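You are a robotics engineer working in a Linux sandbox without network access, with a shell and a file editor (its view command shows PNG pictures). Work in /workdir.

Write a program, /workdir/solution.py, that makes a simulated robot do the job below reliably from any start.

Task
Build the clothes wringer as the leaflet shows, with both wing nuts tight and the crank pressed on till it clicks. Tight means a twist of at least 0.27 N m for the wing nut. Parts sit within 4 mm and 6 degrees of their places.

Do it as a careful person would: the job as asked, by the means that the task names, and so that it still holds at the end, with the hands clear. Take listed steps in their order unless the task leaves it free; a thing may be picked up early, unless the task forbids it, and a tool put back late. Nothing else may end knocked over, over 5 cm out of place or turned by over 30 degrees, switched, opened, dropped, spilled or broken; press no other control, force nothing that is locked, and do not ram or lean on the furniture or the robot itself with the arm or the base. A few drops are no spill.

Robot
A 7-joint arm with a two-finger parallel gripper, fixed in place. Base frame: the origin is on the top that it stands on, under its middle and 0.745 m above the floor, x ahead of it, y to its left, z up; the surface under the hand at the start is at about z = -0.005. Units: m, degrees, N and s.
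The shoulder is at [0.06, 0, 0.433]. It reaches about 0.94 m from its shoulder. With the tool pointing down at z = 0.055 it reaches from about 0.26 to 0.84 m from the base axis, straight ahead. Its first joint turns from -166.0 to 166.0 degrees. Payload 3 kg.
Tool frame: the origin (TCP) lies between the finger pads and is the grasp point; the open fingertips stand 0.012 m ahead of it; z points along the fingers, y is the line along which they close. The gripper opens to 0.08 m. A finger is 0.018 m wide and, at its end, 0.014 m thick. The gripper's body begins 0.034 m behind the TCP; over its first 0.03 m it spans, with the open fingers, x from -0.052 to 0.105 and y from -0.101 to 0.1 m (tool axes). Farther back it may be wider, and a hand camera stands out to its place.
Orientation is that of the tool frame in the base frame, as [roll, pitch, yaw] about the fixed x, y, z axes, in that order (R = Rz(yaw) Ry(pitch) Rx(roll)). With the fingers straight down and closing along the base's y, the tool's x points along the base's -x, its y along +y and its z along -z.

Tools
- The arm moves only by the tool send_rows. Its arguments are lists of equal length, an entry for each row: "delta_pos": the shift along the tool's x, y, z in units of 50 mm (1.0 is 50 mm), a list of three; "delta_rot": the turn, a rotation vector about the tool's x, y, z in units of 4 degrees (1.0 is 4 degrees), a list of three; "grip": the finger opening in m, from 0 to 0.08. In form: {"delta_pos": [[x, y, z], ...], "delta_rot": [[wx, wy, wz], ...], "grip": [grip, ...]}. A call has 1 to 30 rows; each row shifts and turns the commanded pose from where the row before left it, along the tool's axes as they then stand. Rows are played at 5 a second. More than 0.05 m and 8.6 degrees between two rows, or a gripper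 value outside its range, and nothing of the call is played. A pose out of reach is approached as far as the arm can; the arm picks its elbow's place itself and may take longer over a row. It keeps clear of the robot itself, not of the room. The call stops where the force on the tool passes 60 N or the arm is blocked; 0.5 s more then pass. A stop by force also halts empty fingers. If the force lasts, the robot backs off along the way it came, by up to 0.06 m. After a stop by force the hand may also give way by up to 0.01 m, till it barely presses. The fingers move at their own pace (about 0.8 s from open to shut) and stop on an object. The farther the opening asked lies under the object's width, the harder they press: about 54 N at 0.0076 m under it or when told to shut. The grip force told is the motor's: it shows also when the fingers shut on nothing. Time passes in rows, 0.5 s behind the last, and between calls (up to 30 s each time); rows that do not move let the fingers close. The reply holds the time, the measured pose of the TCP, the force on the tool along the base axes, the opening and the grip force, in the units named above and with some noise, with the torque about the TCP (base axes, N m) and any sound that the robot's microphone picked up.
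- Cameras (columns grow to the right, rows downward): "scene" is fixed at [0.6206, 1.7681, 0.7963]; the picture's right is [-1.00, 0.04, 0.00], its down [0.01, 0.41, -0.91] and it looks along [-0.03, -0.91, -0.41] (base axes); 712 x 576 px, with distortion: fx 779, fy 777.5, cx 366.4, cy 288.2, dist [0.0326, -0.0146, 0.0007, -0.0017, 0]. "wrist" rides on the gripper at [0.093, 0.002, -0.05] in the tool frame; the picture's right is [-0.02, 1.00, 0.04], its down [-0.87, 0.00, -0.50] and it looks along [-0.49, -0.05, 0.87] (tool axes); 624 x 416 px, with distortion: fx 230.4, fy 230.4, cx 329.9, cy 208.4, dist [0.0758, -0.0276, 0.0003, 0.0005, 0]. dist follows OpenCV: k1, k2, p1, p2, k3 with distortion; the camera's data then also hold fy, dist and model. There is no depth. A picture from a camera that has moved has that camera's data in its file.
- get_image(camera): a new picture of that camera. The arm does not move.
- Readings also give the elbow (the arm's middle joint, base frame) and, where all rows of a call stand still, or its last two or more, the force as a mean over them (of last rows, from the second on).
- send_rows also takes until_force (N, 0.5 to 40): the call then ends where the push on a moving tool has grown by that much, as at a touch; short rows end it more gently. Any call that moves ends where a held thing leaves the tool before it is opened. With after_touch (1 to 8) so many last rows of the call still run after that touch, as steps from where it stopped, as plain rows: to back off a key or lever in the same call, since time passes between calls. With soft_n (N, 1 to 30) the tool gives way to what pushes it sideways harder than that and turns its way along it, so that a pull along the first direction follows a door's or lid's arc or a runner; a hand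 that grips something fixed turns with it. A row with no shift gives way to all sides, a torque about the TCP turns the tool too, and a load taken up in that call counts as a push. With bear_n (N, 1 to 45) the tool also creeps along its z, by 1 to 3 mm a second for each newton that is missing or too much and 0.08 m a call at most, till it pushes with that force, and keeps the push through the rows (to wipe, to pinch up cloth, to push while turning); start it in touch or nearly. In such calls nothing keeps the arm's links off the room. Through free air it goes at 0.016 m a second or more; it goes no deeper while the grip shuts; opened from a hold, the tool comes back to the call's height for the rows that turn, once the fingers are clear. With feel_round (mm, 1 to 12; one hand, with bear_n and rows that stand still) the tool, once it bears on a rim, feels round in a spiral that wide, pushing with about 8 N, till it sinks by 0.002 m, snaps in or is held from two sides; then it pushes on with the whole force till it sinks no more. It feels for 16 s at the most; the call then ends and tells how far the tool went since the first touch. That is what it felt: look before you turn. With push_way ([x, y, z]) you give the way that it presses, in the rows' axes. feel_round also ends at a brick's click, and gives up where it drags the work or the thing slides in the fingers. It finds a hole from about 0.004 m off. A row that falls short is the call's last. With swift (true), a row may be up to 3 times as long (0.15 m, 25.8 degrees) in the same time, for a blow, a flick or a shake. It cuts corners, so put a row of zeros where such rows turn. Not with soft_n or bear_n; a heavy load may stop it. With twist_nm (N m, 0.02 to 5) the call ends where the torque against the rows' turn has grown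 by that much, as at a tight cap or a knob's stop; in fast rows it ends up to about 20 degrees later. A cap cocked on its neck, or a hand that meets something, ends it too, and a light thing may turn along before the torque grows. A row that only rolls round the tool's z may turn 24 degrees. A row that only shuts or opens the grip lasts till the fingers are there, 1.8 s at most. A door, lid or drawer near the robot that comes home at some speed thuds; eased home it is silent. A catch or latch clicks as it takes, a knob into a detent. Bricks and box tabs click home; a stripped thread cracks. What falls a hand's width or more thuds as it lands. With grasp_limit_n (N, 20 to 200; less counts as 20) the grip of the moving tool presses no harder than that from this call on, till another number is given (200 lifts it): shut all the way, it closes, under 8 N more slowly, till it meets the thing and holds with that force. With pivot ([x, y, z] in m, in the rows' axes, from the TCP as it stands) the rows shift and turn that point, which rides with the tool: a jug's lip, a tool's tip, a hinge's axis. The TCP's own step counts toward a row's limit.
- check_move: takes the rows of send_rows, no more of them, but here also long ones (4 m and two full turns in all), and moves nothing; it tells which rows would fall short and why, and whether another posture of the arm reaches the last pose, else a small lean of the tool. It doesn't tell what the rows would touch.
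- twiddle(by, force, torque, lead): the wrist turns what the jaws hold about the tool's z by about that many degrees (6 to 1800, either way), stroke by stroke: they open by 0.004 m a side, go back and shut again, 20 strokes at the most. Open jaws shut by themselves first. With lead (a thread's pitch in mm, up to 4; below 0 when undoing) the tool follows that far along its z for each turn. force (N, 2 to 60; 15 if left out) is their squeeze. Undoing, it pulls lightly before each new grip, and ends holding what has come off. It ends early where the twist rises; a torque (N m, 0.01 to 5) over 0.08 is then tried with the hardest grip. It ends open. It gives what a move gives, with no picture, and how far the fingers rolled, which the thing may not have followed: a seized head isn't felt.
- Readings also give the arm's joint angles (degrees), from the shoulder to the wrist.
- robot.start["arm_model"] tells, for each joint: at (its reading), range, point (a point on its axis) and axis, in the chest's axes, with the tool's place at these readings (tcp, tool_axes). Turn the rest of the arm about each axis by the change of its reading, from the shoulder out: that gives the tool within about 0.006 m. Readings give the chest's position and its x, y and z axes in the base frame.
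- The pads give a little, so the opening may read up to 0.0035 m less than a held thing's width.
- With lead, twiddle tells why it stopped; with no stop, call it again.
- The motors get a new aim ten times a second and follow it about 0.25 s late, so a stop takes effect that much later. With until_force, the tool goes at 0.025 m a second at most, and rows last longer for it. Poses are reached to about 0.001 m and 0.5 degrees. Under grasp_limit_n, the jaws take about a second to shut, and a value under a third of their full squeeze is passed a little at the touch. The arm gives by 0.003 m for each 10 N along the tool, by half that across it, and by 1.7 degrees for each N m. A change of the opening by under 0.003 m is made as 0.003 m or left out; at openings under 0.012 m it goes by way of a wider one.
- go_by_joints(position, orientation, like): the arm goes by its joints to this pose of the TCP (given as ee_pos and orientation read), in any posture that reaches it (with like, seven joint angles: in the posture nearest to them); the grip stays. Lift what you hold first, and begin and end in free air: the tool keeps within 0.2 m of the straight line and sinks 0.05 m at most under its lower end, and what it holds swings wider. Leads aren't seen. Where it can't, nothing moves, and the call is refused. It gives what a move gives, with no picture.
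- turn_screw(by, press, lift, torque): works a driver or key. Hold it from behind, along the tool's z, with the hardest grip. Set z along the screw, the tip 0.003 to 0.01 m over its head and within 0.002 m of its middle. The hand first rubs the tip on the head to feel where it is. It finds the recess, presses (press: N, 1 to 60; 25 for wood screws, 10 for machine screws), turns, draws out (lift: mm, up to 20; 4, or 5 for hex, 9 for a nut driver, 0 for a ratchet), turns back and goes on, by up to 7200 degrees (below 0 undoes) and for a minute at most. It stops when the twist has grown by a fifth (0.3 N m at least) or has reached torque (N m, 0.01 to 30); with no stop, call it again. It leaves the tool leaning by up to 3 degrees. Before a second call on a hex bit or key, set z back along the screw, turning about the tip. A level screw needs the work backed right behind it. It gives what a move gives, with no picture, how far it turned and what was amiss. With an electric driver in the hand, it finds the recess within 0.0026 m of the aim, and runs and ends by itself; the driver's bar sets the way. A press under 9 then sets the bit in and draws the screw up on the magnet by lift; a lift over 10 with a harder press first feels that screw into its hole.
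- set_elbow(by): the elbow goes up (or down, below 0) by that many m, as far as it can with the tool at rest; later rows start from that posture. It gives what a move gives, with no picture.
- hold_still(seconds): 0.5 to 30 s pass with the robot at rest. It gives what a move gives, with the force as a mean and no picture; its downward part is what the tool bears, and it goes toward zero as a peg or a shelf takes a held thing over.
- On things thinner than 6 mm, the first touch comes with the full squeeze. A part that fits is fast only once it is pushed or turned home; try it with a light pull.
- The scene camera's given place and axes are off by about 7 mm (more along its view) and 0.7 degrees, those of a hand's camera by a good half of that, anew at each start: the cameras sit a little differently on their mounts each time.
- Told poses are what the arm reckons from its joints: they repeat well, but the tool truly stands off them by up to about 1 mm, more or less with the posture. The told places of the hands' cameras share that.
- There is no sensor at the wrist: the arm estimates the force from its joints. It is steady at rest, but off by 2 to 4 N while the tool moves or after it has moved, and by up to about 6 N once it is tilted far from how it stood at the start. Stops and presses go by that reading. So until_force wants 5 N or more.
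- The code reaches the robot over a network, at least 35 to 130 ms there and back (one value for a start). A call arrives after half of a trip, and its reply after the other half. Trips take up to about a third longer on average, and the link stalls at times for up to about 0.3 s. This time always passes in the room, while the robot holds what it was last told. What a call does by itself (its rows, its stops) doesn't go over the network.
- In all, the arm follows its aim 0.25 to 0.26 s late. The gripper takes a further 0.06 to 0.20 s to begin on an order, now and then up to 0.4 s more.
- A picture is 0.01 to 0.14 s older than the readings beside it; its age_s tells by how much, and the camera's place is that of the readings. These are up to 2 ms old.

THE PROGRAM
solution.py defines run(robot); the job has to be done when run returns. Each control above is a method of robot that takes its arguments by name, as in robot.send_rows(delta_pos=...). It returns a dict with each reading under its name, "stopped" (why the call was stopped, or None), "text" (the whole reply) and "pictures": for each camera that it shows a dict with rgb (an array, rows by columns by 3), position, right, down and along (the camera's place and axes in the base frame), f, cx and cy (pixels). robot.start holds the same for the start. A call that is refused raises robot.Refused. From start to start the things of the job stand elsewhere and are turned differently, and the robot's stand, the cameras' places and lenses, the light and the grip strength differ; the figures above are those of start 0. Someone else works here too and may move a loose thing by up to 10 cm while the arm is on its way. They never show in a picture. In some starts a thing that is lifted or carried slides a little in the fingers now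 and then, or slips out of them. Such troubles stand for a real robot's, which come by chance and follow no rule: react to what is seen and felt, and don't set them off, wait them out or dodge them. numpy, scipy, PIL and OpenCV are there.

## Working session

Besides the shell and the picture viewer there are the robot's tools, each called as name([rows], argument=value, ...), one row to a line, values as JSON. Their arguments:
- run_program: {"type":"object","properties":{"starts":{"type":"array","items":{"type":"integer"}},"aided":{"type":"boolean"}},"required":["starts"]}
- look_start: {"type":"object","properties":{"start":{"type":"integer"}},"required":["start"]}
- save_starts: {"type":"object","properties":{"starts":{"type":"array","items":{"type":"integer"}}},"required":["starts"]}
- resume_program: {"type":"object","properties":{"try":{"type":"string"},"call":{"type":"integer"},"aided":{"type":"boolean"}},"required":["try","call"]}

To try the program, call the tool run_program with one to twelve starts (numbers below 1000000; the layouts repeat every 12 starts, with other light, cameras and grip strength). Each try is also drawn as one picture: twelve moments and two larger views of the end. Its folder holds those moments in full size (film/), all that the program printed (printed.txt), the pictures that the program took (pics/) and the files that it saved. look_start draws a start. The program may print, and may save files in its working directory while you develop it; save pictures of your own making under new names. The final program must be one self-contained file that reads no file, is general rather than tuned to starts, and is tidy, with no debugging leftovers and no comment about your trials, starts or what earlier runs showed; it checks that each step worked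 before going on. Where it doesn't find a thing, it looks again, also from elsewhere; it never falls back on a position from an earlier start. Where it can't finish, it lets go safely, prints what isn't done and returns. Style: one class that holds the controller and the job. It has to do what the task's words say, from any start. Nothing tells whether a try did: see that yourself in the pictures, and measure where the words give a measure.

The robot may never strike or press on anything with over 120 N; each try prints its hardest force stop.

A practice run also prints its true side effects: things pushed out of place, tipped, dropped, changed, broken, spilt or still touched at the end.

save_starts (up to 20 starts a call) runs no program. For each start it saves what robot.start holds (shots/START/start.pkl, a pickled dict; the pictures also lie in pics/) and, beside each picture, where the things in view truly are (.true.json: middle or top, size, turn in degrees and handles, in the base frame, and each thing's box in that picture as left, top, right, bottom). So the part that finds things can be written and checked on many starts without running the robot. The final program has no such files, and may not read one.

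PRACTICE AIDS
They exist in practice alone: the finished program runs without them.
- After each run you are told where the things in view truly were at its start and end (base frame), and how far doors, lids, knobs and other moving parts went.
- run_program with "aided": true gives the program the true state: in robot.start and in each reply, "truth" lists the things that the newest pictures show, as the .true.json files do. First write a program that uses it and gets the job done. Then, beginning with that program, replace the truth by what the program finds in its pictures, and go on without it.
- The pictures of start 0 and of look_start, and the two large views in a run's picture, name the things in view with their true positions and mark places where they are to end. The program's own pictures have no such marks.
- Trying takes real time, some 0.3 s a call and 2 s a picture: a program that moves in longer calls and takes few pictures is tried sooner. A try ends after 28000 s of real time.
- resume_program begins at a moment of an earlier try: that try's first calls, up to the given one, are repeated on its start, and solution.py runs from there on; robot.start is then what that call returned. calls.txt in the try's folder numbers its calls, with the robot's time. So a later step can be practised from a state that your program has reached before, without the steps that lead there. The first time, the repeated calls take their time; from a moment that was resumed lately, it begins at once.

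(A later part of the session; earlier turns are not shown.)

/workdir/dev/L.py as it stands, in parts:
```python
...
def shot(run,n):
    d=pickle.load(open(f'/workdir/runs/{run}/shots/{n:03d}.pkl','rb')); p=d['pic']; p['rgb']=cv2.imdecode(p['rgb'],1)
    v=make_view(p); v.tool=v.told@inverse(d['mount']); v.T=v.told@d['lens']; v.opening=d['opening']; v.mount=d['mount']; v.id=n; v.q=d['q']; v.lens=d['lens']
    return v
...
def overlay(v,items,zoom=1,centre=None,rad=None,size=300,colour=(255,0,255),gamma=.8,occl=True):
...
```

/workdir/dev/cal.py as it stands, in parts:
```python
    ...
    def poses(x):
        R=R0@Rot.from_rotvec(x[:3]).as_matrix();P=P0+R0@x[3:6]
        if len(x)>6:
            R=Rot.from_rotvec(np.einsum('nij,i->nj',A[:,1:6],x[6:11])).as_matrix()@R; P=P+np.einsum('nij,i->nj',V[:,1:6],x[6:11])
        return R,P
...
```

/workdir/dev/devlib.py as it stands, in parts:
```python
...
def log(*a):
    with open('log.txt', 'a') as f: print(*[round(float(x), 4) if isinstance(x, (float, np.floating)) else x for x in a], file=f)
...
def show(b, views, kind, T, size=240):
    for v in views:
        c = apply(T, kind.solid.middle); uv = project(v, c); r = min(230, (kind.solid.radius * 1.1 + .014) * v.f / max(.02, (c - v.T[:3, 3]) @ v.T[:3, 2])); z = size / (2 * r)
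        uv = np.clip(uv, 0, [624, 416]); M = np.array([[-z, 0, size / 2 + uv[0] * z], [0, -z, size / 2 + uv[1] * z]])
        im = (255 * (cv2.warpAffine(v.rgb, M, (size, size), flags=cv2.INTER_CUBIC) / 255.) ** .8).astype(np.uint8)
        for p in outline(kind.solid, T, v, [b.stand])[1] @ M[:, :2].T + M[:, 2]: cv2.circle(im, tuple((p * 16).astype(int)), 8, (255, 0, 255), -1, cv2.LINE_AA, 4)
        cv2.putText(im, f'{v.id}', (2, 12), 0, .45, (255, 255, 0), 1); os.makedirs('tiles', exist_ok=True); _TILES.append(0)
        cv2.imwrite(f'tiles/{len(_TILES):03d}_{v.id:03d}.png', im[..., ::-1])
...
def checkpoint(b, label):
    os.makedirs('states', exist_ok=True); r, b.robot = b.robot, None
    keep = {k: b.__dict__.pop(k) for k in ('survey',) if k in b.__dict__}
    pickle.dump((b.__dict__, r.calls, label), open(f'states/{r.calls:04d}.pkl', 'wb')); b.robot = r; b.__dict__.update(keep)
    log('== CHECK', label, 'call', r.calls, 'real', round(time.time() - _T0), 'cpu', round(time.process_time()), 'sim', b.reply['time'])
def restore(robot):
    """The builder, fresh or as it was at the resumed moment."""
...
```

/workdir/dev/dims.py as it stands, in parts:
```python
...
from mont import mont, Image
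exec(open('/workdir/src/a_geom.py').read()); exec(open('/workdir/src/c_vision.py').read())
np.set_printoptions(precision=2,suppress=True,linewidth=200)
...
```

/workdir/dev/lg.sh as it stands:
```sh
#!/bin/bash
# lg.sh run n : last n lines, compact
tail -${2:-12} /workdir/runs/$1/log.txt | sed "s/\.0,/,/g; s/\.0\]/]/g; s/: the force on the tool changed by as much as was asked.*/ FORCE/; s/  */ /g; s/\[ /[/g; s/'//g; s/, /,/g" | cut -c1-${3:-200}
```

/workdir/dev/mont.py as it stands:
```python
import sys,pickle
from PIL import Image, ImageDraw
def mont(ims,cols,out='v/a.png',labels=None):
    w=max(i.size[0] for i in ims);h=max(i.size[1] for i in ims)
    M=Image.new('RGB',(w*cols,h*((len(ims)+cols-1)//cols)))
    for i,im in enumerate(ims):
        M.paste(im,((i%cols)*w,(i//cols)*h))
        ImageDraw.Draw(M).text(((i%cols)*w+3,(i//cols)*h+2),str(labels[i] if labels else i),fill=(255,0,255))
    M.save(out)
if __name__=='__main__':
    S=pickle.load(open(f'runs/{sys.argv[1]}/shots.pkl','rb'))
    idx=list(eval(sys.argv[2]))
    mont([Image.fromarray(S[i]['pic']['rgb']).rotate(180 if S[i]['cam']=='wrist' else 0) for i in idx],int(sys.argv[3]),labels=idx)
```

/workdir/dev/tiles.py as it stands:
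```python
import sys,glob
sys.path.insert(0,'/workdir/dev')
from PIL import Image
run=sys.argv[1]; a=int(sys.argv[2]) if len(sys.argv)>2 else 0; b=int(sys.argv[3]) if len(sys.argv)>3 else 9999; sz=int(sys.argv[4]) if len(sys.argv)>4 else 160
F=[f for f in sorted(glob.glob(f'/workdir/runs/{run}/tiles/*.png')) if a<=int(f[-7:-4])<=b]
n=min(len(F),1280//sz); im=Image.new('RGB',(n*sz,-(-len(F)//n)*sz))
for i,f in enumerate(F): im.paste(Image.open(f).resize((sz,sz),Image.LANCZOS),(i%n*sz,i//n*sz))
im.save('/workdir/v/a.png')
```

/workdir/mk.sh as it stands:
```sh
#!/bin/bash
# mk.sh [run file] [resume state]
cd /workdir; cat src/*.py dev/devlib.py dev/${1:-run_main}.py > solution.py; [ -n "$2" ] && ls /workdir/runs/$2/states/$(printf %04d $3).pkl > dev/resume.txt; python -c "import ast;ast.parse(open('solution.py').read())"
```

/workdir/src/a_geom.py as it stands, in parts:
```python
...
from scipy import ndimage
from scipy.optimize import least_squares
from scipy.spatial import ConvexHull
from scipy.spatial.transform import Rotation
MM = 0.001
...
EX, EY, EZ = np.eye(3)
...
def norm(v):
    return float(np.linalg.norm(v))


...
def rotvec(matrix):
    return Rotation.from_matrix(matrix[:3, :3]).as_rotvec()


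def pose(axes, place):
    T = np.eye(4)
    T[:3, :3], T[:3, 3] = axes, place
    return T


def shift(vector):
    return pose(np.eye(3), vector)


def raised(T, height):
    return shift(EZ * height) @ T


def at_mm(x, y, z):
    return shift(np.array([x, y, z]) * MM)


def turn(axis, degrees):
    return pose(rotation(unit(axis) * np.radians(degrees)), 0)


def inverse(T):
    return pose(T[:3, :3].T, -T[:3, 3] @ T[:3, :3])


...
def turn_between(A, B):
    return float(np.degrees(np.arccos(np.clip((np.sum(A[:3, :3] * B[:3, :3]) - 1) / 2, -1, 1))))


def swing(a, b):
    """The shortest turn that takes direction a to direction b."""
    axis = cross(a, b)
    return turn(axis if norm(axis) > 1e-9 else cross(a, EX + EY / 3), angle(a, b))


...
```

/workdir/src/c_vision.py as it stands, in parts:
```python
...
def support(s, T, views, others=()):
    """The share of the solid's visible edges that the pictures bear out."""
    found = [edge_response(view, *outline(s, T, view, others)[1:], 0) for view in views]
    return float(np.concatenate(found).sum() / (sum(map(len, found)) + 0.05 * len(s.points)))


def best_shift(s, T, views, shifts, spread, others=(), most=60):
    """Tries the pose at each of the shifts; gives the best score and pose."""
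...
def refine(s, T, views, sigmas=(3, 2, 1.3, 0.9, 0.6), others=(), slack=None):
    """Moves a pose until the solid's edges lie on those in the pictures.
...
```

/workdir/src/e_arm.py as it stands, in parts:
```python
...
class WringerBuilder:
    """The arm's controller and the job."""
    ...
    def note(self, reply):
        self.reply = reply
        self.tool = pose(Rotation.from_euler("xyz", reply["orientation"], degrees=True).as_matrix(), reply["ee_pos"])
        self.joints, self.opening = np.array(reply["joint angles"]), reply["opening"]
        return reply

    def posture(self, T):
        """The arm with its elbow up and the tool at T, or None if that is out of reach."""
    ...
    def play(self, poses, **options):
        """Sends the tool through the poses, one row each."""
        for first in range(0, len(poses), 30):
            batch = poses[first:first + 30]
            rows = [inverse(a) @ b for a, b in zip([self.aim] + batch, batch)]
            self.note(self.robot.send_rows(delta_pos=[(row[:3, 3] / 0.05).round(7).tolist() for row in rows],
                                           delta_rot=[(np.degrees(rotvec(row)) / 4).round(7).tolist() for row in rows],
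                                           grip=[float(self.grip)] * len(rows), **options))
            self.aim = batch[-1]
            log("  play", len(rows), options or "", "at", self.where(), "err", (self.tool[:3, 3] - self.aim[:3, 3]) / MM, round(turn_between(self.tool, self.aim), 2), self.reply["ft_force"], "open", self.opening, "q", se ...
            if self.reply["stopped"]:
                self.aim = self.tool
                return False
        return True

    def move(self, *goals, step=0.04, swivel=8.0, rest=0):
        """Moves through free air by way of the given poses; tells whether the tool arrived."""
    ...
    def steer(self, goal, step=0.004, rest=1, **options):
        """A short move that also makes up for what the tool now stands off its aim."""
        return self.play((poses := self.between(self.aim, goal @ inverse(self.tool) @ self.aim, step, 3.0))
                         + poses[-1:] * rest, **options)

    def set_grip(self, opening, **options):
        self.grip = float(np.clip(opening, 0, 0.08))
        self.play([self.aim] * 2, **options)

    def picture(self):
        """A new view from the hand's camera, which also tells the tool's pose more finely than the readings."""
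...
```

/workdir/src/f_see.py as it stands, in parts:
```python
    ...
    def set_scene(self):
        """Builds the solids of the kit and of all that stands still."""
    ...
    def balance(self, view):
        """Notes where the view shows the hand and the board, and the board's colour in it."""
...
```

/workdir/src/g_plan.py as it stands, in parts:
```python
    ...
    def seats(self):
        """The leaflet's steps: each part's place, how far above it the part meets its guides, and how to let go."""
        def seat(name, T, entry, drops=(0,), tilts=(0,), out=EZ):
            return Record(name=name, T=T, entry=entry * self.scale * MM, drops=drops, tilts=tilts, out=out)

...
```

```bash
cd /workdir; grep -v '^  \|^travel' runs/011_start5/log.txt | cut -c1-190 | tail -23; grep "bear_n\|until_force': 6" runs/011_start5/log.txt | sed 's/q \[[^]]*\]//; s/{[^}]*}//' > runs/x/log.txt; dev/lg.sh x; python dev/tiles.py 011_start5 0 99 160
```

```text
resumed 12 237 [0.6183, -0.0449, 0.2014] [0.6181, -0.0449, 0.2014]
plan nut cost 1.3 at [ 363.1 -232.9  -10. ] up [-0. -0.  1.] l0 h261 > l0 h270 drop 0 w37 G[ 0.   0.  18.8] r0.0
inspect nut merit 0.61 (0.57, 0.26, 0.0) moved [-0.4 -0.5 -0.1] 0.8 
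took nut width 37.1 36.1 [ 0.4 -0.4 -0.4] 49.9
roll -21.4685 -150.0666
hold nut [-0.1  0.  -0.2] [-0.1 -0.1  0.1] 0.56 0.58  
== CHECK over stud call 250 real 144 cpu 1 sim 478.5
nut z -7.1242
stroke 0 nut z -7.6209 [-0.21, -0.03, 0.26]
stroke 1 nut z -9.7216 [-0.06, -0.05, 0.08]
stroke 2 nut z -11.1216 [-0.12, -0.12, -0.05]
stroke 3 nut z -13.2209 [-0.2, -0.17, 0.1]
stroke 4 nut z -16.0228 [-0.17, -0.34, -0.04]
stroke 5 nut z -18.0216 [-0.06, -0.24, 0.16]
stroke 6 nut z -20.0233 [-0.34, -0.23, 0.09]
stroke 7 nut z -22.4238 [-0.43, -0.31, 0.39]
stroke 8 nut z -22.7222 [0.21, -0.04, 0.0]
 play 21 at [101.9 -20.4 175.7] err [-0.1 0.7 7.9] 0.26 [-1.6,-0.4,3.3] open 0.0361 stopped in row 13 FORCE
 play 12 at [101.3 -20.9 175.2] err [0.8 -0.2 -0.5] 0.28 [-2.6,-1.3,8.1] open 0.0361 
 play 12 at [101.4 -20.5 173.1] err [0.4 -0.3 -2.1] 0.44 [-2.2,0.9,4.6] open 0.0359 
 play 12 at [101.8 -20.4 171.7] err [0.1 -0.1 -1.4] 0.44 [-2.5,-1,6.7] open 0.0359 
 play 12 at [101.7 -20.5 169.6] err [0.2 -0.1 -2.1] 0.22 [-1,-2.5,7] open 0.0359 
 play 12 at [101.3 -20.7 166.8] err [0.6 -0.3 -2.8] 0.62 [-3.2,-2.7,5.5] open 0.037 
 play 12 at [101.3 -20.9 164.8] err [0.8 -0.2 -2. ] 0.37 [2.2,-1.5,2.6] open 0.0366 
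 play 12 at [101.2 -21.3 162.8] err [1.1 0. -2. ] 0.68 [-0.2,-3.1,5.9] open 0.0361 
 play 12 at [101.1 -21.4 160.4] err [1.3 0. -2.4] 0.81 [2,-1.4,2.9] open 0.0354 
 play 12 at [101.6 -20.4 160.1] err [0.2 -0.3 -0.3] 143.8 [-2,-0.9,0.9] open 0.0354 stopped in row 4: the torque grew by the amount asked; the commanded pose is now the measured one
```

View /workdir/v/a.png

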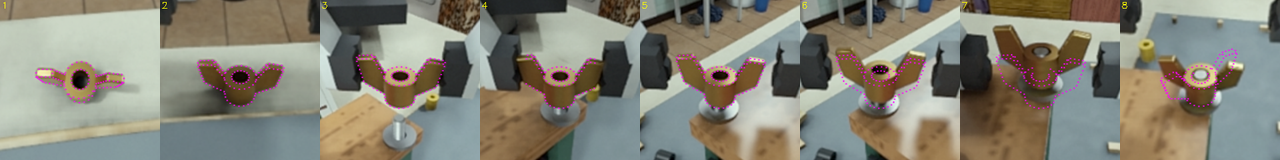

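```bash
cd /workdir && cat >> dev/L.py <<'EOF'
def state(run,call=None):
    f=f'/workdir/runs/{run}/states/{call:04d}.pkl' if call else sorted(glob.glob(f'/workdir/runs/{run}/states/*.pkl'))[-1]
    b=WringerBuilder.__new__(WringerBuilder); b.__dict__.update(pickle.load(open(f,'rb'))[0]); b.set_scene()
    for p in b.parts: p.kind=b.kinds[p.kind.name]
    return b
EOF
cat > dev/t.py <<'EOF'
from L import *
r='011_start5'; b=state(r); s=b.kinds['nut'].solid; seat=b.seats()[12].T; ims=[]
for n in (4,5,6,7,8):
    v=shot(r,n); b.balance(v)
    f=max((best_shift(s,seat@turn(EZ,a),[v],np.array([EZ*z*MM for z in np.arange(-16,0,.5)]),1) for a in range(0,180,4)),key=lambda f:f[0])
    T=refine(s,f[1],[v],(1.3,.9,.6),slack=(np.eye(3),(.02,.02,9,.1,.1,30))); print(n,(T-seat)[:3,3]/MM,support(s,T,[v]))
    ims.append(overlay(v,[(s,T)],centre=T[:3,3]+EZ*.006,rad=.024,size=250))
mont(ims,5)
EOF
python dev/t.py
```

```text
4 [-0.   -0.   -7.06] 0.550235294117647
5 [-0.   -0.   -7.19] 0.5588235294117648
6 [-0.   -0.   -7.88] 0.5132791327913279
7 [  0.     0.   -11.99] 0.5049258727881396
8 [  0.     0.   -12.06] 0.5267438122790099
```

View /workdir/v/a.png

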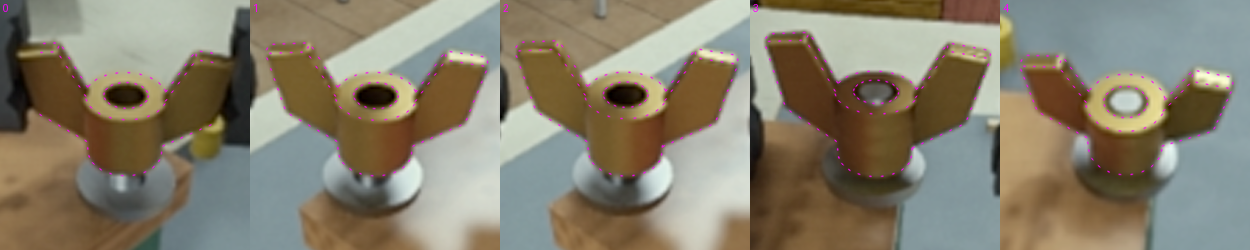

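```bash
cd /workdir && cat > dev/run_x.py <<'EOF'
def run(robot):
    b, label = restore(robot)
    try:
        seat = b.seats()[12]; part = b.held; G = inverse(b.hold); s = part.kind.solid
        def look():
            v = b.picture()
            f = max((best_shift(s,seat.T@turn(EZ,a),[v],np.array([EZ*z*MM for z in np.arange(-16,0,.5)]),1) for a in range(0,180,4)),key=lambda f:f[0])
            T = refine(s,f[1],[v],(1.3,.9,.6),slack=(np.eye(3),(.02,.02,9,.1,.1,30))); show(b, [v], part.kind, T)
            log('SEEN z', (T-seat.T)[2,3]/MM, 'yaw', np.degrees(np.arctan2(T[1,0],T[0,0])) % 180); return T
        T0 = b.aim
        for a in (60, 120, 180, 120, 60, 0):
            b.play([b.aim @ turn(EZ, np.degrees(rotvec(inverse(b.aim) @ T0 @ turn(EZ, a)))[2] * i / 4) for i in range(1, 5)]); log('free', a, b.reply['moment'])
        b.steer(raised(b.tool, -.018), step=.001, until_force=6)
        look()
        for by in (360, 1800, 1800):
            r = b.note(b.robot.twiddle(by=by, lead=1.25, torque=0.45, force=25)); b.aim = b.tool; b.grip = b.opening
            log('TWIDDLE', [l for l in r['text'].split('\n') if not l.startswith(('chest', 'elbow'))], r['stopped'], [k for k in r if k not in ('text','time')])
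            T = look()
            if r['stopped']: break
        checkpoint(b, 'twiddled')
        b.set_grip(.048)
        goal = min((T @ turn(EZ, a) @ G for a in (0, 180)), key=lambda P: turn_between(P, b.tool)); b.steer(goal); b.set_grip(0); log('M0', b.reply['moment'])
        for i in range(8):
            b.play([b.aim @ turn(EZ, 1)] * 3); log('M', i, b.reply['moment'], b.joints[6], turn_between(b.aim, b.tool))
        b.aim = b.tool; b.set_grip(.048); look()
    except Exception:
        log(traceback.format_exc()); print(traceback.format_exc()[-600:])
EOF
./mk.sh run_x 011_start5 250
```

```text
(no output)
```

resume_program(try="011_start5", call=250)

```text
start 5: the program ran to its end; ended at 678 s after 27 calls; force stops 0; side effects: the hand isn't clear of wr bar; picture: runs/012_start5/film.png
truly, at the start (base frame, m): drip pan middle [0.746, 0.127, 0.016], turned -56.0 degrees; drive roller middle [0.788, -0.121, 0.028], turned -52.0 degrees; top roller middle [0.734, -0.067, 0.028], turned 128.0 degrees; top bar middle [0.805, -0.209, 0.027], turned 47.0 degrees; feed shelf middle [0.618, 0.288, 0.017], turned 144.0 degrees; bearing fork middle [0.496, 0.283, 0.035], turned 16.0 degrees; pressure block middle [0.405, 0.2, 0.018], turned 76.0 degrees; coil spring middle [0.305, 0.45, 0.007], turned 22.0 degrees; cloth guide middle [0.498, 0.374, 0.017], turned 35.0 degrees; steel washer middle [0.418, 0.404, 0.015], turned 113.0 degrees; bearing fork middle [0.417, 0.319, 0.035], turned -66.0 degrees; pressure block middle [0.576, 0.386, 0.018], turned 170.0 degrees; coil spring middle [0.333, 0.408, 0.007], turned -94.0 degrees; cloth guide middle [0.332, 0.23, 0.017], turned 146.0 degrees; steel washer middle [0.474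, 0.453, 0.015], turned -47.0 degrees; wringer crank middle [0.595, 0.225, 0.015], turned 151.0 degrees
truly, at the end (base frame, m): drip pan middle [0.572, 0.049, 0.027], turned 129.0 degrees; drive roller middle [0.567, 0.056, 0.064], turned 38.0 degrees; top roller middle [0.57, 0.05, 0.101], turned 38.0 degrees; top bar middle [0.572, 0.048, 0.157], turned 128.0 degrees; feed shelf middle [0.618, 0.288, 0.017], turned 144.0 degrees; bearing fork middle [0.509, 0.129, 0.077], turned -52.0 degrees; pressure block middle [0.634, -0.03, 0.119], turned 128.0 degrees; coil spring middle [0.508, 0.128, 0.132], turned 3.0 degrees; cloth guide middle [0.498, 0.374, 0.017], turned 35.0 degrees; steel washer middle [0.618, -0.043, 0.156], turned 16.0 degrees; bearing fork middle [0.635, -0.031, 0.077], turned -52.0 degrees; pressure block middle [0.508, 0.129, 0.119], turned 128.0 degrees; coil spring middle [0.635, -0.03, 0.132], turned -143.0 degrees; cloth guide middle [0.332, 0.23, 0.017], turned 146.0 degrees; steel washer middle [0.525, 0.142, 0.155], turned -79.0 degrees; wringer crank middle [0.595, 0.225, 0.015], turned 151.0 degrees
```

```bash
cd /workdir; grep -v '^  play\|^travel' runs/012_start5/log.txt | cut -c1-900 | tail -33;  python dev/tiles.py 012_start5 0 99 240
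```

```text
resumed over stud 250 [0.5246, 0.1416, 0.1921] [0.5245, 0.1417, 0.192]
free 60 [-0.2, -0.17, 0.01]
free 120 [0.0, -0.13, 0.02]
free 180 [-0.12, -0.15, 0.16]
free 120 [-0.13, -0.12, 0.0]
free 60 [-0.26, -0.14, -0.07]
free 0 [-0.2, 0.13, 0.11]
  shot 1 call 258 real 34 cpu 1 sim 490.5
SEEN z -7.0986 yaw 75.8934
TWIDDLE ['time: 511.2', 'ee_pos: [0.5246, 0.1414, 0.1808]', 'orientation: [179.6, -0.3, 167.0]', 'ft_force: [-0.4, -0.9, 1.1]', 'mean force: [-0.37, -0.84, 1.19]', 'moment: [-0.04, -0.14, 0.09]', 'opening: 0.0554', 'grip_force: 0.0', 'joint angles: [29.0, 17.8, -10.9, 139.7, 9.7, 23.2, 22.7]', 'fingers rolled: 360.0', 'strokes: 3'] None ['stopped', 'ee_pos', 'orientation', 'ft_force', 'mean force', 'moment', 'opening', 'grip_force', 'joint angles', 'elbow', 'chest position', 'chest axes', 'fingers rolled', 'strokes', 'pictures']
  shot 2 call 260 real 72 cpu 1 sim 511.2
SEEN z -7.5646 yaw 77.5599
TWIDDLE ['time: 580.5', 'ee_pos: [0.5248, 0.1419, 0.1763]', 'orientation: [-179.8, -0.3, 56.5]', 'ft_force: [-0.3, 0.1, 1.2]', 'mean force: [-0.33, 0.0, 1.24]', 'moment: [0.02, -0.05, 0.08]', 'opening: 0.0552', 'grip_force: 0.0', 'joint angles: [54.3, 22.4, -33.5, 138.3, 30.1, 25.6, 118.8]', 'fingers rolled: 1010.0', 'strokes: 7'] None ['stopped', 'ee_pos', 'orientation', 'ft_force', 'mean force', 'moment', 'opening', 'grip_force', 'joint angles', 'elbow', 'chest position', 'chest axes', 'fingers rolled', 'strokes', 'pictures']
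  shot 3 call 262 real 183 cpu 1 sim 580.5
SEEN z -11.6427 yaw 148.4935
TWIDDLE ['time: 657.1', 'ee_pos: [0.5247, 0.1417, 0.1704]', 'orientation: [179.3, 0.0, -135.0]', 'ft_force: [-1.3, -2.9, 1.7]', 'mean force: [-1.21, -2.82, 1.62]', 'moment: [0.13, -0.11, 0.08]', 'opening: 0.0133', 'grip_force: 50.1', 'joint angles: [16.8, 19.1, 0.1, 139.3, 1.6, 22.0, -29.6]', 'fingers rolled: 724.0', 'strokes: 6', 'stopped: the grip shut on nothing'] the grip shut on nothing ['stopped', 'ee_pos', 'orientation', 'ft_force', 'mean force', 'moment', 'opening', 'grip_force', 'joint angles', 'elbow', 'chest position', 'chest axes', 'fingers rolled', 'strokes', 'pictures']
  shot 4 call 264 real 315 cpu 1 sim 657.1
SEEN z -12.7939 yaw 19.6621
== CHECK twiddled call 264 real 315 cpu 1 sim 657.1
M0 [-0.14, 0.02, 0.09]
M 0 [-0.14, 0.04, 0.14] -85.5 0.5274
M 1 [-0.15, -0.05, 0.16] -84.4 0.3066
M 2 [-0.02, 0.03, 0.17] -83.6 0.3662
M 3 [-0.09, -0.02, 0.12] -82.8 0.4407
M 4 [-0.11, 0.08, 0.12] -82.0 0.5303
M 5 [-0.17, -0.03, 0.16] -80.9 0.3709
M 6 [-0.2, -0.02, 0.15] -80.1 0.444
M 7 [-0.11, -0.03, 0.21] -79.4 0.5809
  shot 5 call 277 real 358 cpu 1 sim 677.5
SEEN z -13.4789 yaw 11.5713
```

View /workdir/v/a.png

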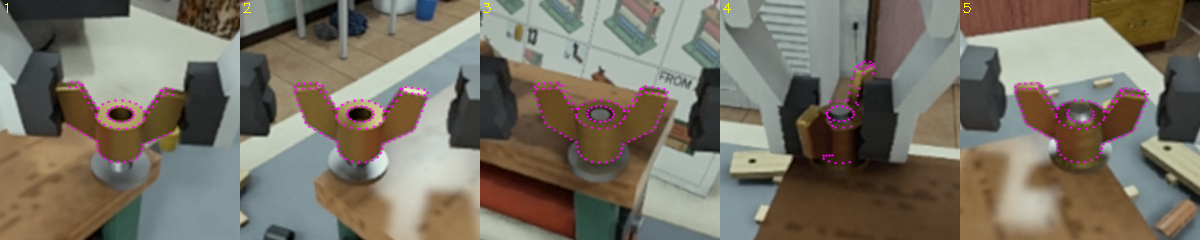

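```bash
cd /workdir && cat > dev/run_x.py <<'EOF'
def run(robot):
    b, label = restore(robot)
    try:
        seat = b.seats()[12]; part = b.held; G = inverse(b.hold); s = part.kind.solid
        def look():
            v = b.picture()
            f = max((best_shift(s,seat.T@turn(EZ,a),[v],np.array([EZ*z*MM for z in np.arange(-16,0,.5)]),1) for a in range(0,180,4)),key=lambda f:f[0])
            T = refine(s,f[1],[v],(1.3,.9,.6),slack=(np.eye(3),(.02,.02,9,.1,.1,30))); show(b, [v], part.kind, T)
            log('SEEN z', (T-seat.T)[2,3]/MM, 'yaw', np.degrees(np.arctan2(T[1,0],T[0,0])) % 180); return T
        b.steer(raised(b.tool, -.018), step=.001, until_force=6)
        for k in range(16):
            b.play([b.aim @ turn(EZ, 15 * i) @ at_mm(0,0,.74*i/12) for i in range(1, 13)], twist_nm=0.3); stop = b.reply['stopped']
            log('stroke', k, 'nut z', (b.tool @ b.hold - seat.T)[2, 3] / MM, b.reply['moment'], b.reply['ft_force'], b.joints[6], stop)
            if stop: break
            b.set_grip(.046); b.play([b.aim @ turn(EZ, -22.5 * i) for i in range(1, 9)]); b.set_grip(0)
        b.set_grip(.046); T = look()
        if b.joints[6] > -20: b.play([b.aim @ turn(EZ, -22.5 * i) for i in range(1, 9)])
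        b.set_grip(0); log('M0', b.reply['moment'])
        for i in range(40):
            b.play([b.aim @ turn(EZ, 3)] * 2); log('M', i, b.reply['moment'][2], b.joints[6], round(turn_between(b.aim, b.tool),1), b.opening, [l for l in b.reply['text'].split('\n') if not l.startswith(('chest', 'elbow','time','ee_','ori','ft_','mean','mom','open','grip','joint'))])
            if b.reply['moment'][2] > 2 or b.opening < .03: break
        b.aim = b.tool; b.set_grip(.048); look()
    except Exception:
        log(traceback.format_exc()); print(traceback.format_exc()[-600:])
EOF
./mk.sh run_x 011_start5 250
```

```text
(no output)
```

resume_program(try="011_start5", call=250)

```text
start 5: the program ran to its end; ended at 596 s after 76 calls; force stops 0; side effects: the hand isn't clear of wr bar; picture: runs/013_start5/film.png
truly, at the start (base frame, m): drip pan middle [0.746, 0.127, 0.016], turned -56.0 degrees; drive roller middle [0.788, -0.121, 0.028], turned -52.0 degrees; top roller middle [0.734, -0.067, 0.028], turned 128.0 degrees; top bar middle [0.805, -0.209, 0.027], turned 47.0 degrees; feed shelf middle [0.618, 0.288, 0.017], turned 144.0 degrees; bearing fork middle [0.496, 0.283, 0.035], turned 16.0 degrees; pressure block middle [0.405, 0.2, 0.018], turned 76.0 degrees; coil spring middle [0.305, 0.45, 0.007], turned 22.0 degrees; cloth guide middle [0.498, 0.374, 0.017], turned 35.0 degrees; steel washer middle [0.418, 0.404, 0.015], turned 113.0 degrees; bearing fork middle [0.417, 0.319, 0.035], turned -66.0 degrees; pressure block middle [0.576, 0.386, 0.018], turned 170.0 degrees; coil spring middle [0.333, 0.408, 0.007], turned -94.0 degrees; cloth guide middle [0.332, 0.23, 0.017], turned 146.0 degrees; steel washer middle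 [0.474, 0.453, 0.015], turned -47.0 degrees; wringer crank middle [0.595, 0.225, 0.015], turned 151.0 degrees
truly, at the end (base frame, m): drip pan middle [0.572, 0.049, 0.027], turned 128.0 degrees; drive roller middle [0.566, 0.056, 0.064], turned 38.0 degrees; top roller middle [0.57, 0.05, 0.101], turned 38.0 degrees; top bar middle [0.572, 0.048, 0.157], turned 128.0 degrees; feed shelf middle [0.618, 0.288, 0.017], turned 144.0 degrees; bearing fork middle [0.509, 0.129, 0.077], turned -52.0 degrees; pressure block middle [0.634, -0.031, 0.119], turned 128.0 degrees; coil spring middle [0.508, 0.128, 0.132], turned 3.0 degrees; cloth guide middle [0.498, 0.374, 0.017], turned 35.0 degrees; steel washer middle [0.618, -0.043, 0.156], turned 16.0 degrees; bearing fork middle [0.634, -0.031, 0.077], turned -52.0 degrees; pressure block middle [0.508, 0.129, 0.119], turned 128.0 degrees; coil spring middle [0.635, -0.03, 0.132], turned -143.0 degrees; cloth guide middle [0.332, 0.23, 0.017], turned 146.0 degrees; steel washer middle [0.525, 0.142, 0.156], turned -79.0 degrees; wringer crank middle [0.595, 0.225, 0.015], turned 151.0 degrees
```

```bash
cd /workdir; grep -v '^  play\|^travel' runs/013_start5/log.txt | cut -c1-200
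```

```text
resumed over stud 250 [0.5246, 0.1416, 0.1921] [0.5245, 0.1417, 0.192]
stroke 0 nut z -7.4192 [-0.35, -0.16, 0.07] [-1.7, -0.4, 2.3] 24.3 None
stroke 1 nut z -8.3222 [-0.07, -0.13, 0.13] [-5.6, 0.3, 3.9] 24.5 None
stroke 2 nut z -10.0216 [0.03, -0.09, 0.07] [-3.7, -2.6, 2.0] 24.4 None
stroke 3 nut z -10.6222 [-0.25, -0.22, 0.01] [-5.3, -0.6, 4.9] 25.0 None
stroke 4 nut z -11.9222 [-0.25, -0.02, 0.09] [-3.9, -0.7, 4.9] 25.3 None
stroke 5 nut z -13.5216 [-0.27, -0.07, 0.05] [-3.9, 0.8, 2.5] 25.1 None
stroke 6 nut z -14.0208 [-0.36, -0.01, 0.1] [-1.2, 0.4, 5.5] 25.4 None
stroke 7 nut z -15.5222 [-0.13, -0.06, 0.22] [0.2, -1.4, 1.8] 25.1 stopped in row 12: the torque grew by the amount asked; the commanded pose is now the measured one
  shot 1 call 282 real 138 cpu 1 sim 549.8
SEEN z -11.6442 yaw 75.7629
M0 [-0.04, -0.33, -0.06]
M 0 -0.14 -131.2 0.5 0.0359 []
M 1 -0.08 -128.4 0.4 0.0359 []
M 2 -0.09 -125.6 0.2 0.0359 []
M 3 -0.03 -123.2 0.4 0.0359 []
M 4 0.0 -120.6 0.6 0.0359 []
M 5 -0.02 -117.8 0.4 0.0359 []
M 6 0.02 -115.0 0.3 0.0359 []
M 7 0.07 -112.3 0.4 0.0359 []
M 8 0.1 -109.9 0.6 0.0359 []
M 9 0.23 -107.2 0.6 0.0359 []
M 10 0.15 -104.6 0.5 0.0359 []
M 11 0.07 -101.8 0.4 0.0359 []
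M 12 0.06 -99.0 0.3 0.0359 []
M 13 0.14 -96.6 0.4 0.0359 []
M 14 0.14 -94.1 0.6 0.0359 []
M 15 0.15 -91.3 0.4 0.0359 []
M 16 0.13 -88.8 0.5 0.0359 []
M 17 0.11 -86.1 0.5 0.0359 []
M 18 0.15 -83.3 0.4 0.0359 []
M 19 0.08 -80.8 0.6 0.0359 []
M 20 0.14 -78.4 0.8 0.0359 []
M 21 0.07 -75.5 0.4 0.0359 []
M 22 0.01 -73.0 0.6 0.0359 []
M 23 0.04 -70.2 0.4 0.0359 []
M 24 0.05 -67.8 0.6 0.0359 []
M 25 0.08 -65.0 0.5 0.0359 []
M 26 0.13 -62.4 0.5 0.0359 []
M 27 0.14 -59.8 0.5 0.0359 []
M 28 0.11 -56.9 0.4 0.0359 []
M 29 0.21 -54.4 0.5 0.0359 []
M 30 0.15 -51.8 0.6 0.0359 []
M 31 0.07 -49.0 0.4 0.0359 []
M 32 -0.1 -46.5 0.5 0.0359 []
M 33 0.03 -44.0 0.8 0.0359 []
M 34 -0.05 -41.1 0.5 0.0359 []
M 35 -0.11 -38.3 0.4 0.0359 []
M 36 -0.08 -35.8 0.4 0.0359 []
M 37 -0.07 -33.3 0.6 0.0359 []
M 38 -0.08 -30.3 0.5 0.0359 []
M 39 -0.05 -29.0 0.4 0.0359 []
  shot 2 call 326 real 260 cpu 1 sim 595.9
SEEN z -11.9002 yaw 134.8592
```

```bash
cd /workdir && grep play runs/013_start5/log.txt | head -13 | sed 's/q \[[^]]*\]//; s/{[^}]*}//' > runs/x/log.txt; dev/lg.sh x 13; sed -i 's/twist_nm=0.3/twist_nm=0.5/; s/for i in range(40)/for i in range(24)/' dev/run_x.py; ./mk.sh run_x 011_start5 250
```

```text
 play 21 at [102. -20.1 176. ] err [-0.4 0.4 8.5] 0.3 [-0.8,0.5,0.3] open 0.0361 stopped in row 12 FORCE
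 play 12 at [101.5 -20.3 175.4] err [0.5 -0.3 0.1] 0.65 [-1.7,-0.4,2.3] open 0.0361 
 play 2 at [101.4 -20.3 175.4] err [0.5 -0.4 0.1] 0.42 [-1.6,-1.4,1.3] open 0.046 
 play 8 at [101.7 -21.1 175.4] err [1. 0.4 0.1] 0.5 [-0.3,-2.1,0.9] open 0.046 
 play 2 at [101.4 -20.5 175. ] err [0.7 -0.2 -0.3] 0.42 [-0.8,-1.4,0.9] open 0.0361 
 play 12 at [102. -20.1 174.5] err [-0. -0. -0.] 0.14 [-5.6,0.3,3.9] open 0.0361 
 play 2 at [102. -20.1 174.5] err [-0. -0. -0.] 0.32 [-1,-1.2,0.7] open 0.046 
 play 8 at [101.7 -20.7 173.4] err [0.7 0.1 -1.1] 0.49 [-0.4,-1.1,1] open 0.046 
 play 2 at [101.4 -20.4 173.4] err [0.6 -0.3 -1.1] 0.37 [-0.5,-2.1,0.7] open 0.0359 
 play 12 at [102.1 -20.2 172.8] err [-0. 0.1 -1. ] 0.22 [-3.7,-2.6,2] open 0.0359 
 play 2 at [101.5 -20.8 172.7] err [0.9 -0. -1.1] 0.22 [-1.3,-1.9,1.5] open 0.046 
 play 8 at [101.8 -20.6 172.6] err [0.5 0.1 -1.2] 0.54 [-1.1,-0.5,-0.1] open 0.046 
 play 2 at [101.4 -20.7 172.6] err [0.8 -0.1 -1.2] 0.41 [-0.9,-0.3,0.6] open 0.0359 
```

resume_program(try="011_start5", call=250)

```text
start 5: the program ran to its end; ended at 607 s after 72 calls; force stops 0; side effects: the hand isn't clear of wr bar; picture: runs/014_start5/film.png
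truly, at the start (base frame, m): drip pan middle [0.746, 0.127, 0.016], turned -56.0 degrees; drive roller middle [0.788, -0.121, 0.028], turned -52.0 degrees; top roller middle [0.734, -0.067, 0.028], turned 128.0 degrees; top bar middle [0.805, -0.209, 0.027], turned 47.0 degrees; feed shelf middle [0.618, 0.288, 0.017], turned 144.0 degrees; bearing fork middle [0.496, 0.283, 0.035], turned 16.0 degrees; pressure block middle [0.405, 0.2, 0.018], turned 76.0 degrees; coil spring middle [0.305, 0.45, 0.007], turned 22.0 degrees; cloth guide middle [0.498, 0.374, 0.017], turned 35.0 degrees; steel washer middle [0.418, 0.404, 0.015], turned 113.0 degrees; bearing fork middle [0.417, 0.319, 0.035], turned -66.0 degrees; pressure block middle [0.576, 0.386, 0.018], turned 170.0 degrees; coil spring middle [0.333, 0.408, 0.007], turned -94.0 degrees; cloth guide middle [0.332, 0.23, 0.017], turned 146.0 degrees; steel washer middle [0.474, 0.453, 0.015], turned -47.0 degrees; wringer crank middle [0.595, 0.225, 0.015], turned 151.0 degrees
truly, at the end (base frame, m): drip pan middle [0.577, 0.047, 0.027], turned 127.0 degrees; drive roller middle [0.571, 0.055, 0.064], turned 37.0 degrees; top roller middle [0.574, 0.048, 0.101], turned 37.0 degrees; top bar middle [0.577, 0.047, 0.157], turned 127.0 degrees; feed shelf middle [0.618, 0.288, 0.017], turned 144.0 degrees; bearing fork middle [0.515, 0.128, 0.077], turned -53.0 degrees; pressure block middle [0.637, -0.034, 0.119], turned 127.0 degrees; coil spring middle [0.514, 0.127, 0.132], turned 2.0 degrees; cloth guide middle [0.498, 0.374, 0.017], turned 35.0 degrees; steel washer middle [0.621, -0.046, 0.156], turned 14.0 degrees; bearing fork middle [0.637, -0.034, 0.077], turned -53.0 degrees; pressure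 block middle [0.515, 0.128, 0.119], turned 127.0 degrees; coil spring middle [0.637, -0.033, 0.132], turned -143.0 degrees; cloth guide middle [0.332, 0.23, 0.017], turned 146.0 degrees; steel washer middle [0.532, 0.141, 0.155], turned -81.0 degrees; wringer crank middle [0.595, 0.225, 0.015], turned 151.0 degrees
```

```bash
cd /workdir; grep -v '^  play\|^travel' runs/014_start5/log.txt | cut -c1-200 | tail -n +8
```

```text
stroke 6 nut z -13.8216 [-0.34, -0.01, 0.14] [-0.8, 0.2, 3.8] 25.4 None
stroke 7 nut z -15.5222 [-0.31, -0.05, 0.03] [-1.2, -0.2, 4.4] 25.4 None
stroke 8 nut z -17.0222 [-0.3, -0.38, -0.07] [-1.9, -0.8, 0.9] 24.5 None
stroke 9 nut z -18.0231 [-0.61, -0.32, 0.06] [-3.7, 0.0, 3.7] 25.0 None
stroke 10 nut z -19.3226 [-0.47, -0.19, 0.03] [-4.3, 0.9, 2.8] 25.6 None
stroke 11 nut z -19.7242 [-0.09, -0.57, -0.14] [-4.6, -0.8, 4.2] -52.8 stopped in row 8: the torque grew by the amount asked; the commanded pose is now the measured one
  shot 1 call 298 real 193 cpu 1 sim 578.9
SEEN z -13.3539 yaw 162.3461
M0 [0.31, 0.21, 0.28]
M 0 0.38 -51.3 1.6 0.037 []
M 1 0.5 -48.7 1.7 0.037 []
M 2 0.83 -46.1 2.1 0.0368 []
M 3 0.88 -43.4 2.2 0.0368 []
M 4 0.72 -40.8 2.0 0.0368 []
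M 5 0.6 -37.5 1.5 0.0368 []
M 6 1.02 -35.8 2.4 0.0368 []
M 7 0.86 -33.1 2.4 0.0368 []
M 8 0.8 -30.4 2.1 0.0366 []
M 9 0.75 -27.8 2.3 0.0366 []
M 10 1.04 -25.1 2.3 0.0366 []
M 11 1.01 -22.7 2.5 0.0366 []
M 12 0.94 -20.5 2.7 0.0366 []
M 13 1.06 -17.7 2.7 0.0366 []
M 14 0.96 -14.9 2.5 0.0366 []
M 15 0.97 -12.2 2.4 0.0366 []
M 16 0.66 -9.4 2.1 0.0363 []
M 17 0.67 -6.7 1.9 0.0361 []
M 18 0.58 -3.9 1.7 0.0357 []
M 19 0.51 -1.3 1.6 0.0352 []
M 20 -0.19 4.1 0.0 0.0237 ['stopped in row 2: the held thing left the tool; the commanded pose is now the measured one']
  shot 2 call 322 real 272 cpu 1 sim 606.6
SEEN z -8.8502 yaw 121.9652
```

```bash
cd /workdir && python - <<'EOF'
import re
p='src/e_arm.py'; s=open(p).read()
s=s.replace("            batch = poses[first:first + 30]\n            rows = [inverse(a) @ b for a, b in zip([self.aim] + batch, batch)]","            batch = [rounded(T) for T in poses[first:first + 30]]\n            rows = [inverse(a) @ b for a, b in zip([rounded(self.aim)] + batch, batch)]")
open(p,'w').write(s)
p='src/a_geom.py'; s=open(p).read()
s=s.replace('''def swing(a, b):''','''def rounded(T):
    """A pose as finely as the robot keeps it, so that rows add up without drift."""
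    return pose(T[:3, :3], T[:3, 3].round(4))


def swing(a, b):''')
s=s.replace("from scipy.optimize import least_squares\n","")
open(p,'w').write(s)
EOF
cat > dev/run_x.py <<'EOF'
def run(robot):
    b, label = restore(robot)
    try:
        log(b.ranges.tolist())
        def P(r, z, tilt, d):
            # d: 0 = fingers point inward, 180 outward; camera side up
            return turn(EZ, 70) @ shift([r, 0, z]) @ turn(EZ, d + 180) @ turn(EY, 180 - tilt)
        b.move(raised(b.aim, .05), P(.55, .35, 0, 180))
        for r in (.45, .6, .72):
            for d in (180, 150, 120, 90, 45, 0, 240, 270):
                for tilt in (50,) if d != 180 else (30,):
                    b.move(P(r, .1, 0, d)); q0 = b.joints; T = P(r, .1, tilt, d); ok = b.move(T, rest=1); a = b.posture(T)
                    log('T', r, d, tilt, ok, q0.round().astype(int), b.joints.round().astype(int), round(turn_between(b.tool, T), 1), round(norm((b.tool - T)[:3, 3]) / MM, 1), a and (round(a.swivel), round(a.bend), round(a.roll)), round(T[2,0],1), b.reply['ft_force'], (b.reply['stopped'] or '')[:90])
    except Exception:
        log(traceback.format_exc()); print(traceback.format_exc()[-600:])
EOF
./mk.sh run_x
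```

```text
(no output)
```

run_program(starts=[5], aided=true)

```text
start 5: the program ran to its end; ended at 237 s after 58 calls; force stops 0; side effects: none; picture: runs/015_start5/film.png
truly, at the start (base frame, m): drip pan middle [0.746, 0.127, 0.016], turned -56.0 degrees; drive roller middle [0.788, -0.121, 0.028], turned -52.0 degrees; top roller middle [0.734, -0.067, 0.028], turned 128.0 degrees; top bar middle [0.805, -0.209, 0.027], turned 47.0 degrees; feed shelf middle [0.618, 0.288, 0.017], turned 144.0 degrees; bearing fork middle [0.496, 0.283, 0.035], turned 16.0 degrees; pressure block middle [0.405, 0.2, 0.018], turned 76.0 degrees; coil spring middle [0.305, 0.45, 0.007], turned 22.0 degrees; cloth guide middle [0.498, 0.374, 0.017], turned 35.0 degrees; steel washer middle [0.418, 0.404, 0.015], turned 113.0 degrees; bearing fork middle [0.417, 0.319, 0.035], turned -66.0 degrees; pressure block middle [0.576, 0.386, 0.018], turned 170.0 degrees; coil spring middle [0.333, 0.408, 0.007], turned -94.0 degrees; cloth guide middle [0.332, 0.23, 0.017], turned 146.0 degrees; steel washer middle [0.474, 0.453, 0.015], turned -47.0 degrees; wringer crank middle [0.595, 0.225, 0.015], turned 151.0 degrees
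truly, at the end (base frame, m): drip pan middle [0.746, 0.127, 0.016], turned -56.0 degrees; drive roller middle [0.788, -0.121, 0.028], turned -52.0 degrees; top roller middle [0.734, -0.067, 0.028], turned 128.0 degrees; top bar middle [0.805, -0.209, 0.027], turned 47.0 degrees; feed shelf middle [0.618, 0.288, 0.017], turned 144.0 degrees; bearing fork middle [0.496, 0.283, 0.035], turned 16.0 degrees; pressure block middle [0.405, 0.2, 0.018], turned 76.0 degrees; coil spring middle [0.305, 0.45, 0.007], turned 22.0 degrees; cloth guide middle [0.498, 0.374, 0.017], turned 35.0 degrees; steel washer middle [0.418, 0.404, 0.015], turned 113.0 degrees; bearing fork middle [0.417, 0.319, 0.035], turned -66.0 degrees; pressure block middle [0.576, 0.386, 0.018], turned 170.0 degrees; coil spring middle [0.333, 0.408, 0.007], turned -94.0 degrees; cloth guide middle [0.332, 0.23, 0.017], turned 146.0 degrees; steel washer middle [0.474, 0.453, 0.015], turned -47.0 degrees; wringer crank middle [0.595, 0.225, 0.015], turned 151.0 degrees
```

```bash
cd /workdir; grep -v '^  play\|^travel' runs/015_start5/log.txt | sed 's/  */ /g' | cut -c1-220
```

```text
[[-164.0, 164.0], [-99.0, 99.0], [-164.0, 164.0], [6.0, 174.0], [-164.0, 164.0], [-33.0, 179.0], [-209.0, 119.0]]
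T 0.45 180 30 True [ 74 27 2 146 -7 7 13] [ -7 68 60 147 -140 50 92] 0.2 0.4 (8, -43, 4) -0.5 [-0.5, -1.5, 0.5] 
T 0.45 150 50 True [ -3 71 66 138 -95 60 92] [ 54 32 28 147 -132 57 -197] 0.2 0.4 (129, 46, -187) -0.8 [-1.5, -0.2, -1.4] 
T 0.45 120 50 True [ -13 97 73 139 -107 84 118] [ 41 46 47 139 -106 78 -198] 0.1 0.5 (90, 49, -194) -0.8 [-2.0, 1.0, -0.9] 
T 0.45 90 50 True [ 86 27 -5 146 18 8 84] [ 80 36 11 128 -63 63 -195] 0.3 0.7 (58, 57, -198) -0.8 [-2.2, 0.3, 0.1] 
T 0.45 45 50 True [ 50 30 18 143 -46 12 -183] [ 69 44 18 112 -34 78 -184] 0.2 0.4 (23, 73, -192) -0.8 [-2.0, 0.2, 1.1] 
T 0.45 0 50 True [ 58 28 12 144 -35 10 -146] [ 52 48 25 107 -13 79 -164] 0.2 0.4 (4, 78, -177) -0.8 [-1.4, 0.3, 1.8] 
T 0.45 240 50 True [ 76 27 1 146 -1 7 -52] [ -5 67 46 150 -26 -13 -81] 0.1 0.2 (109, 47, -170) -0.8 [-1.3, -3.1, 0.0] 
T 0.45 270 50 True [ 73 27 3 146 -8 8 -76] [ -2 60 52 140 -1 22 -116] 0.1 0.5 (73, 53, -164) -0.8 [-2.2, -2.2, -0.5] 
T 0.6 180 30 True [ 81 40 -5 117 8 24 1] [ 80 43 -2 130 9 -23 0] 0.2 0.3 (11, -23, -3) -0.5 [-1.7, -1.4, -0.8] 
T 0.6 150 50 True [ 90 40 -13 116 20 25 22] [126 64 -34 126 41 -27 34] 0.2 0.2 (82, -35, -50) -0.8 [-1.2, -0.8, 0.6] 
T 0.6 120 50 True [101 43 -23 115 35 28 42] [ 72 43 14 115 -92 56 -209] 1.3 1.4 (84, 48, -211) -0.8 [-3.4, 0.0, 0.3] 
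T 0.6 90 50 True [ 68 40 7 116 -11 26 103] [ 63 54 28 99 -74 79 -206] 0.5 0.9 (54, 64, -213) -0.8 [-1.5, -0.3, 1.1] 
T 0.6 45 50 True [ 33 52 41 113 -56 39 -184] [ 64 68 30 70 -47 101 -191] 0.3 0.8 (23, 91, -202) -0.8 [-2.7, -0.6, 0.7] 
T 0.6 0 50 True [ 39 48 35 113 -49 35 -143] [ 56 76 35 55 -26 107 -163] 0.1 0.4 (3, 104, -176) -0.8 [-1.7, -1.8, 0.3] 
T 0.6 240 50 True [ 60 41 14 116 -22 26 -40] [ 7 74 52 125 -22 1 -76] 0.1 0.7 (86, -43, 33) -0.8 [-0.8, -1.2, -0.5] 
T 0.6 270 50 True [ 53 42 20 116 -30 27 -64] [ 11 71 54 111 -9 35 -105] 0.3 0.5 (64, 58, -147) -0.8 [-1.4, -1.2, 0.6] 
T 0.72 180 30 True [70 55 5 86 -6 40 8] [ 79 53 -6 105 -10 -8 16] 0.2 0.6 (78, -6, -67) -0.5 [-0.9, -1.3, 0.4] 
T 0.72 150 50 True [77 55 -3 86 4 40 33] [122 74 -48 106 5 -12 68] 0.4 0.3 (80, -37, -40) -0.8 [-1.8, -0.6, 1.4] 
T 0.72 120 50 True [82 55 -9 86 12 40 58] [123 73 -49 94 -9 24 101] 0.2 0.1 (76, 49, 133) -0.8 [-2.4, 0.0, -0.4] 
T 0.72 90 50 True [ 86 56 -14 85 18 41 85] [111 75 -40 69 -8 62 116] 0.1 0.3 (50, 73, 133) -0.8 [-3.7, -0.1, 1.3] 
T 0.72 45 50 False [ 47 62 34 84 -42 48 -198] [ 74 86 25 27 -42 98 -208] 17.9 1.3 None -0.8 [-1.0, -1.4, 0.7] 
T 0.72 0 50 False [ 48 61 32 84 -40 47 -155] [ 67 82 22 33 -20 93 -172] 24.3 3.0 None -0.8 [0.0, -0.3, 2.7] 
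T 0.72 240 50 True [ 70 55 5 86 -6 40 -52] [ 25 73 50 99 12 14 -98] 0.3 0.7 (86, 42, -134) -0.8 [-2.0, -1.7, 0.8] 
T 0.72 270 50 True [ 66 55 10 85 -13 41 -78] [ 35 72 41 79 13 51 -114] 0.2 0.5 (57, 65, -132) -0.8 [-0.8, -2.4, 1.2] 
```

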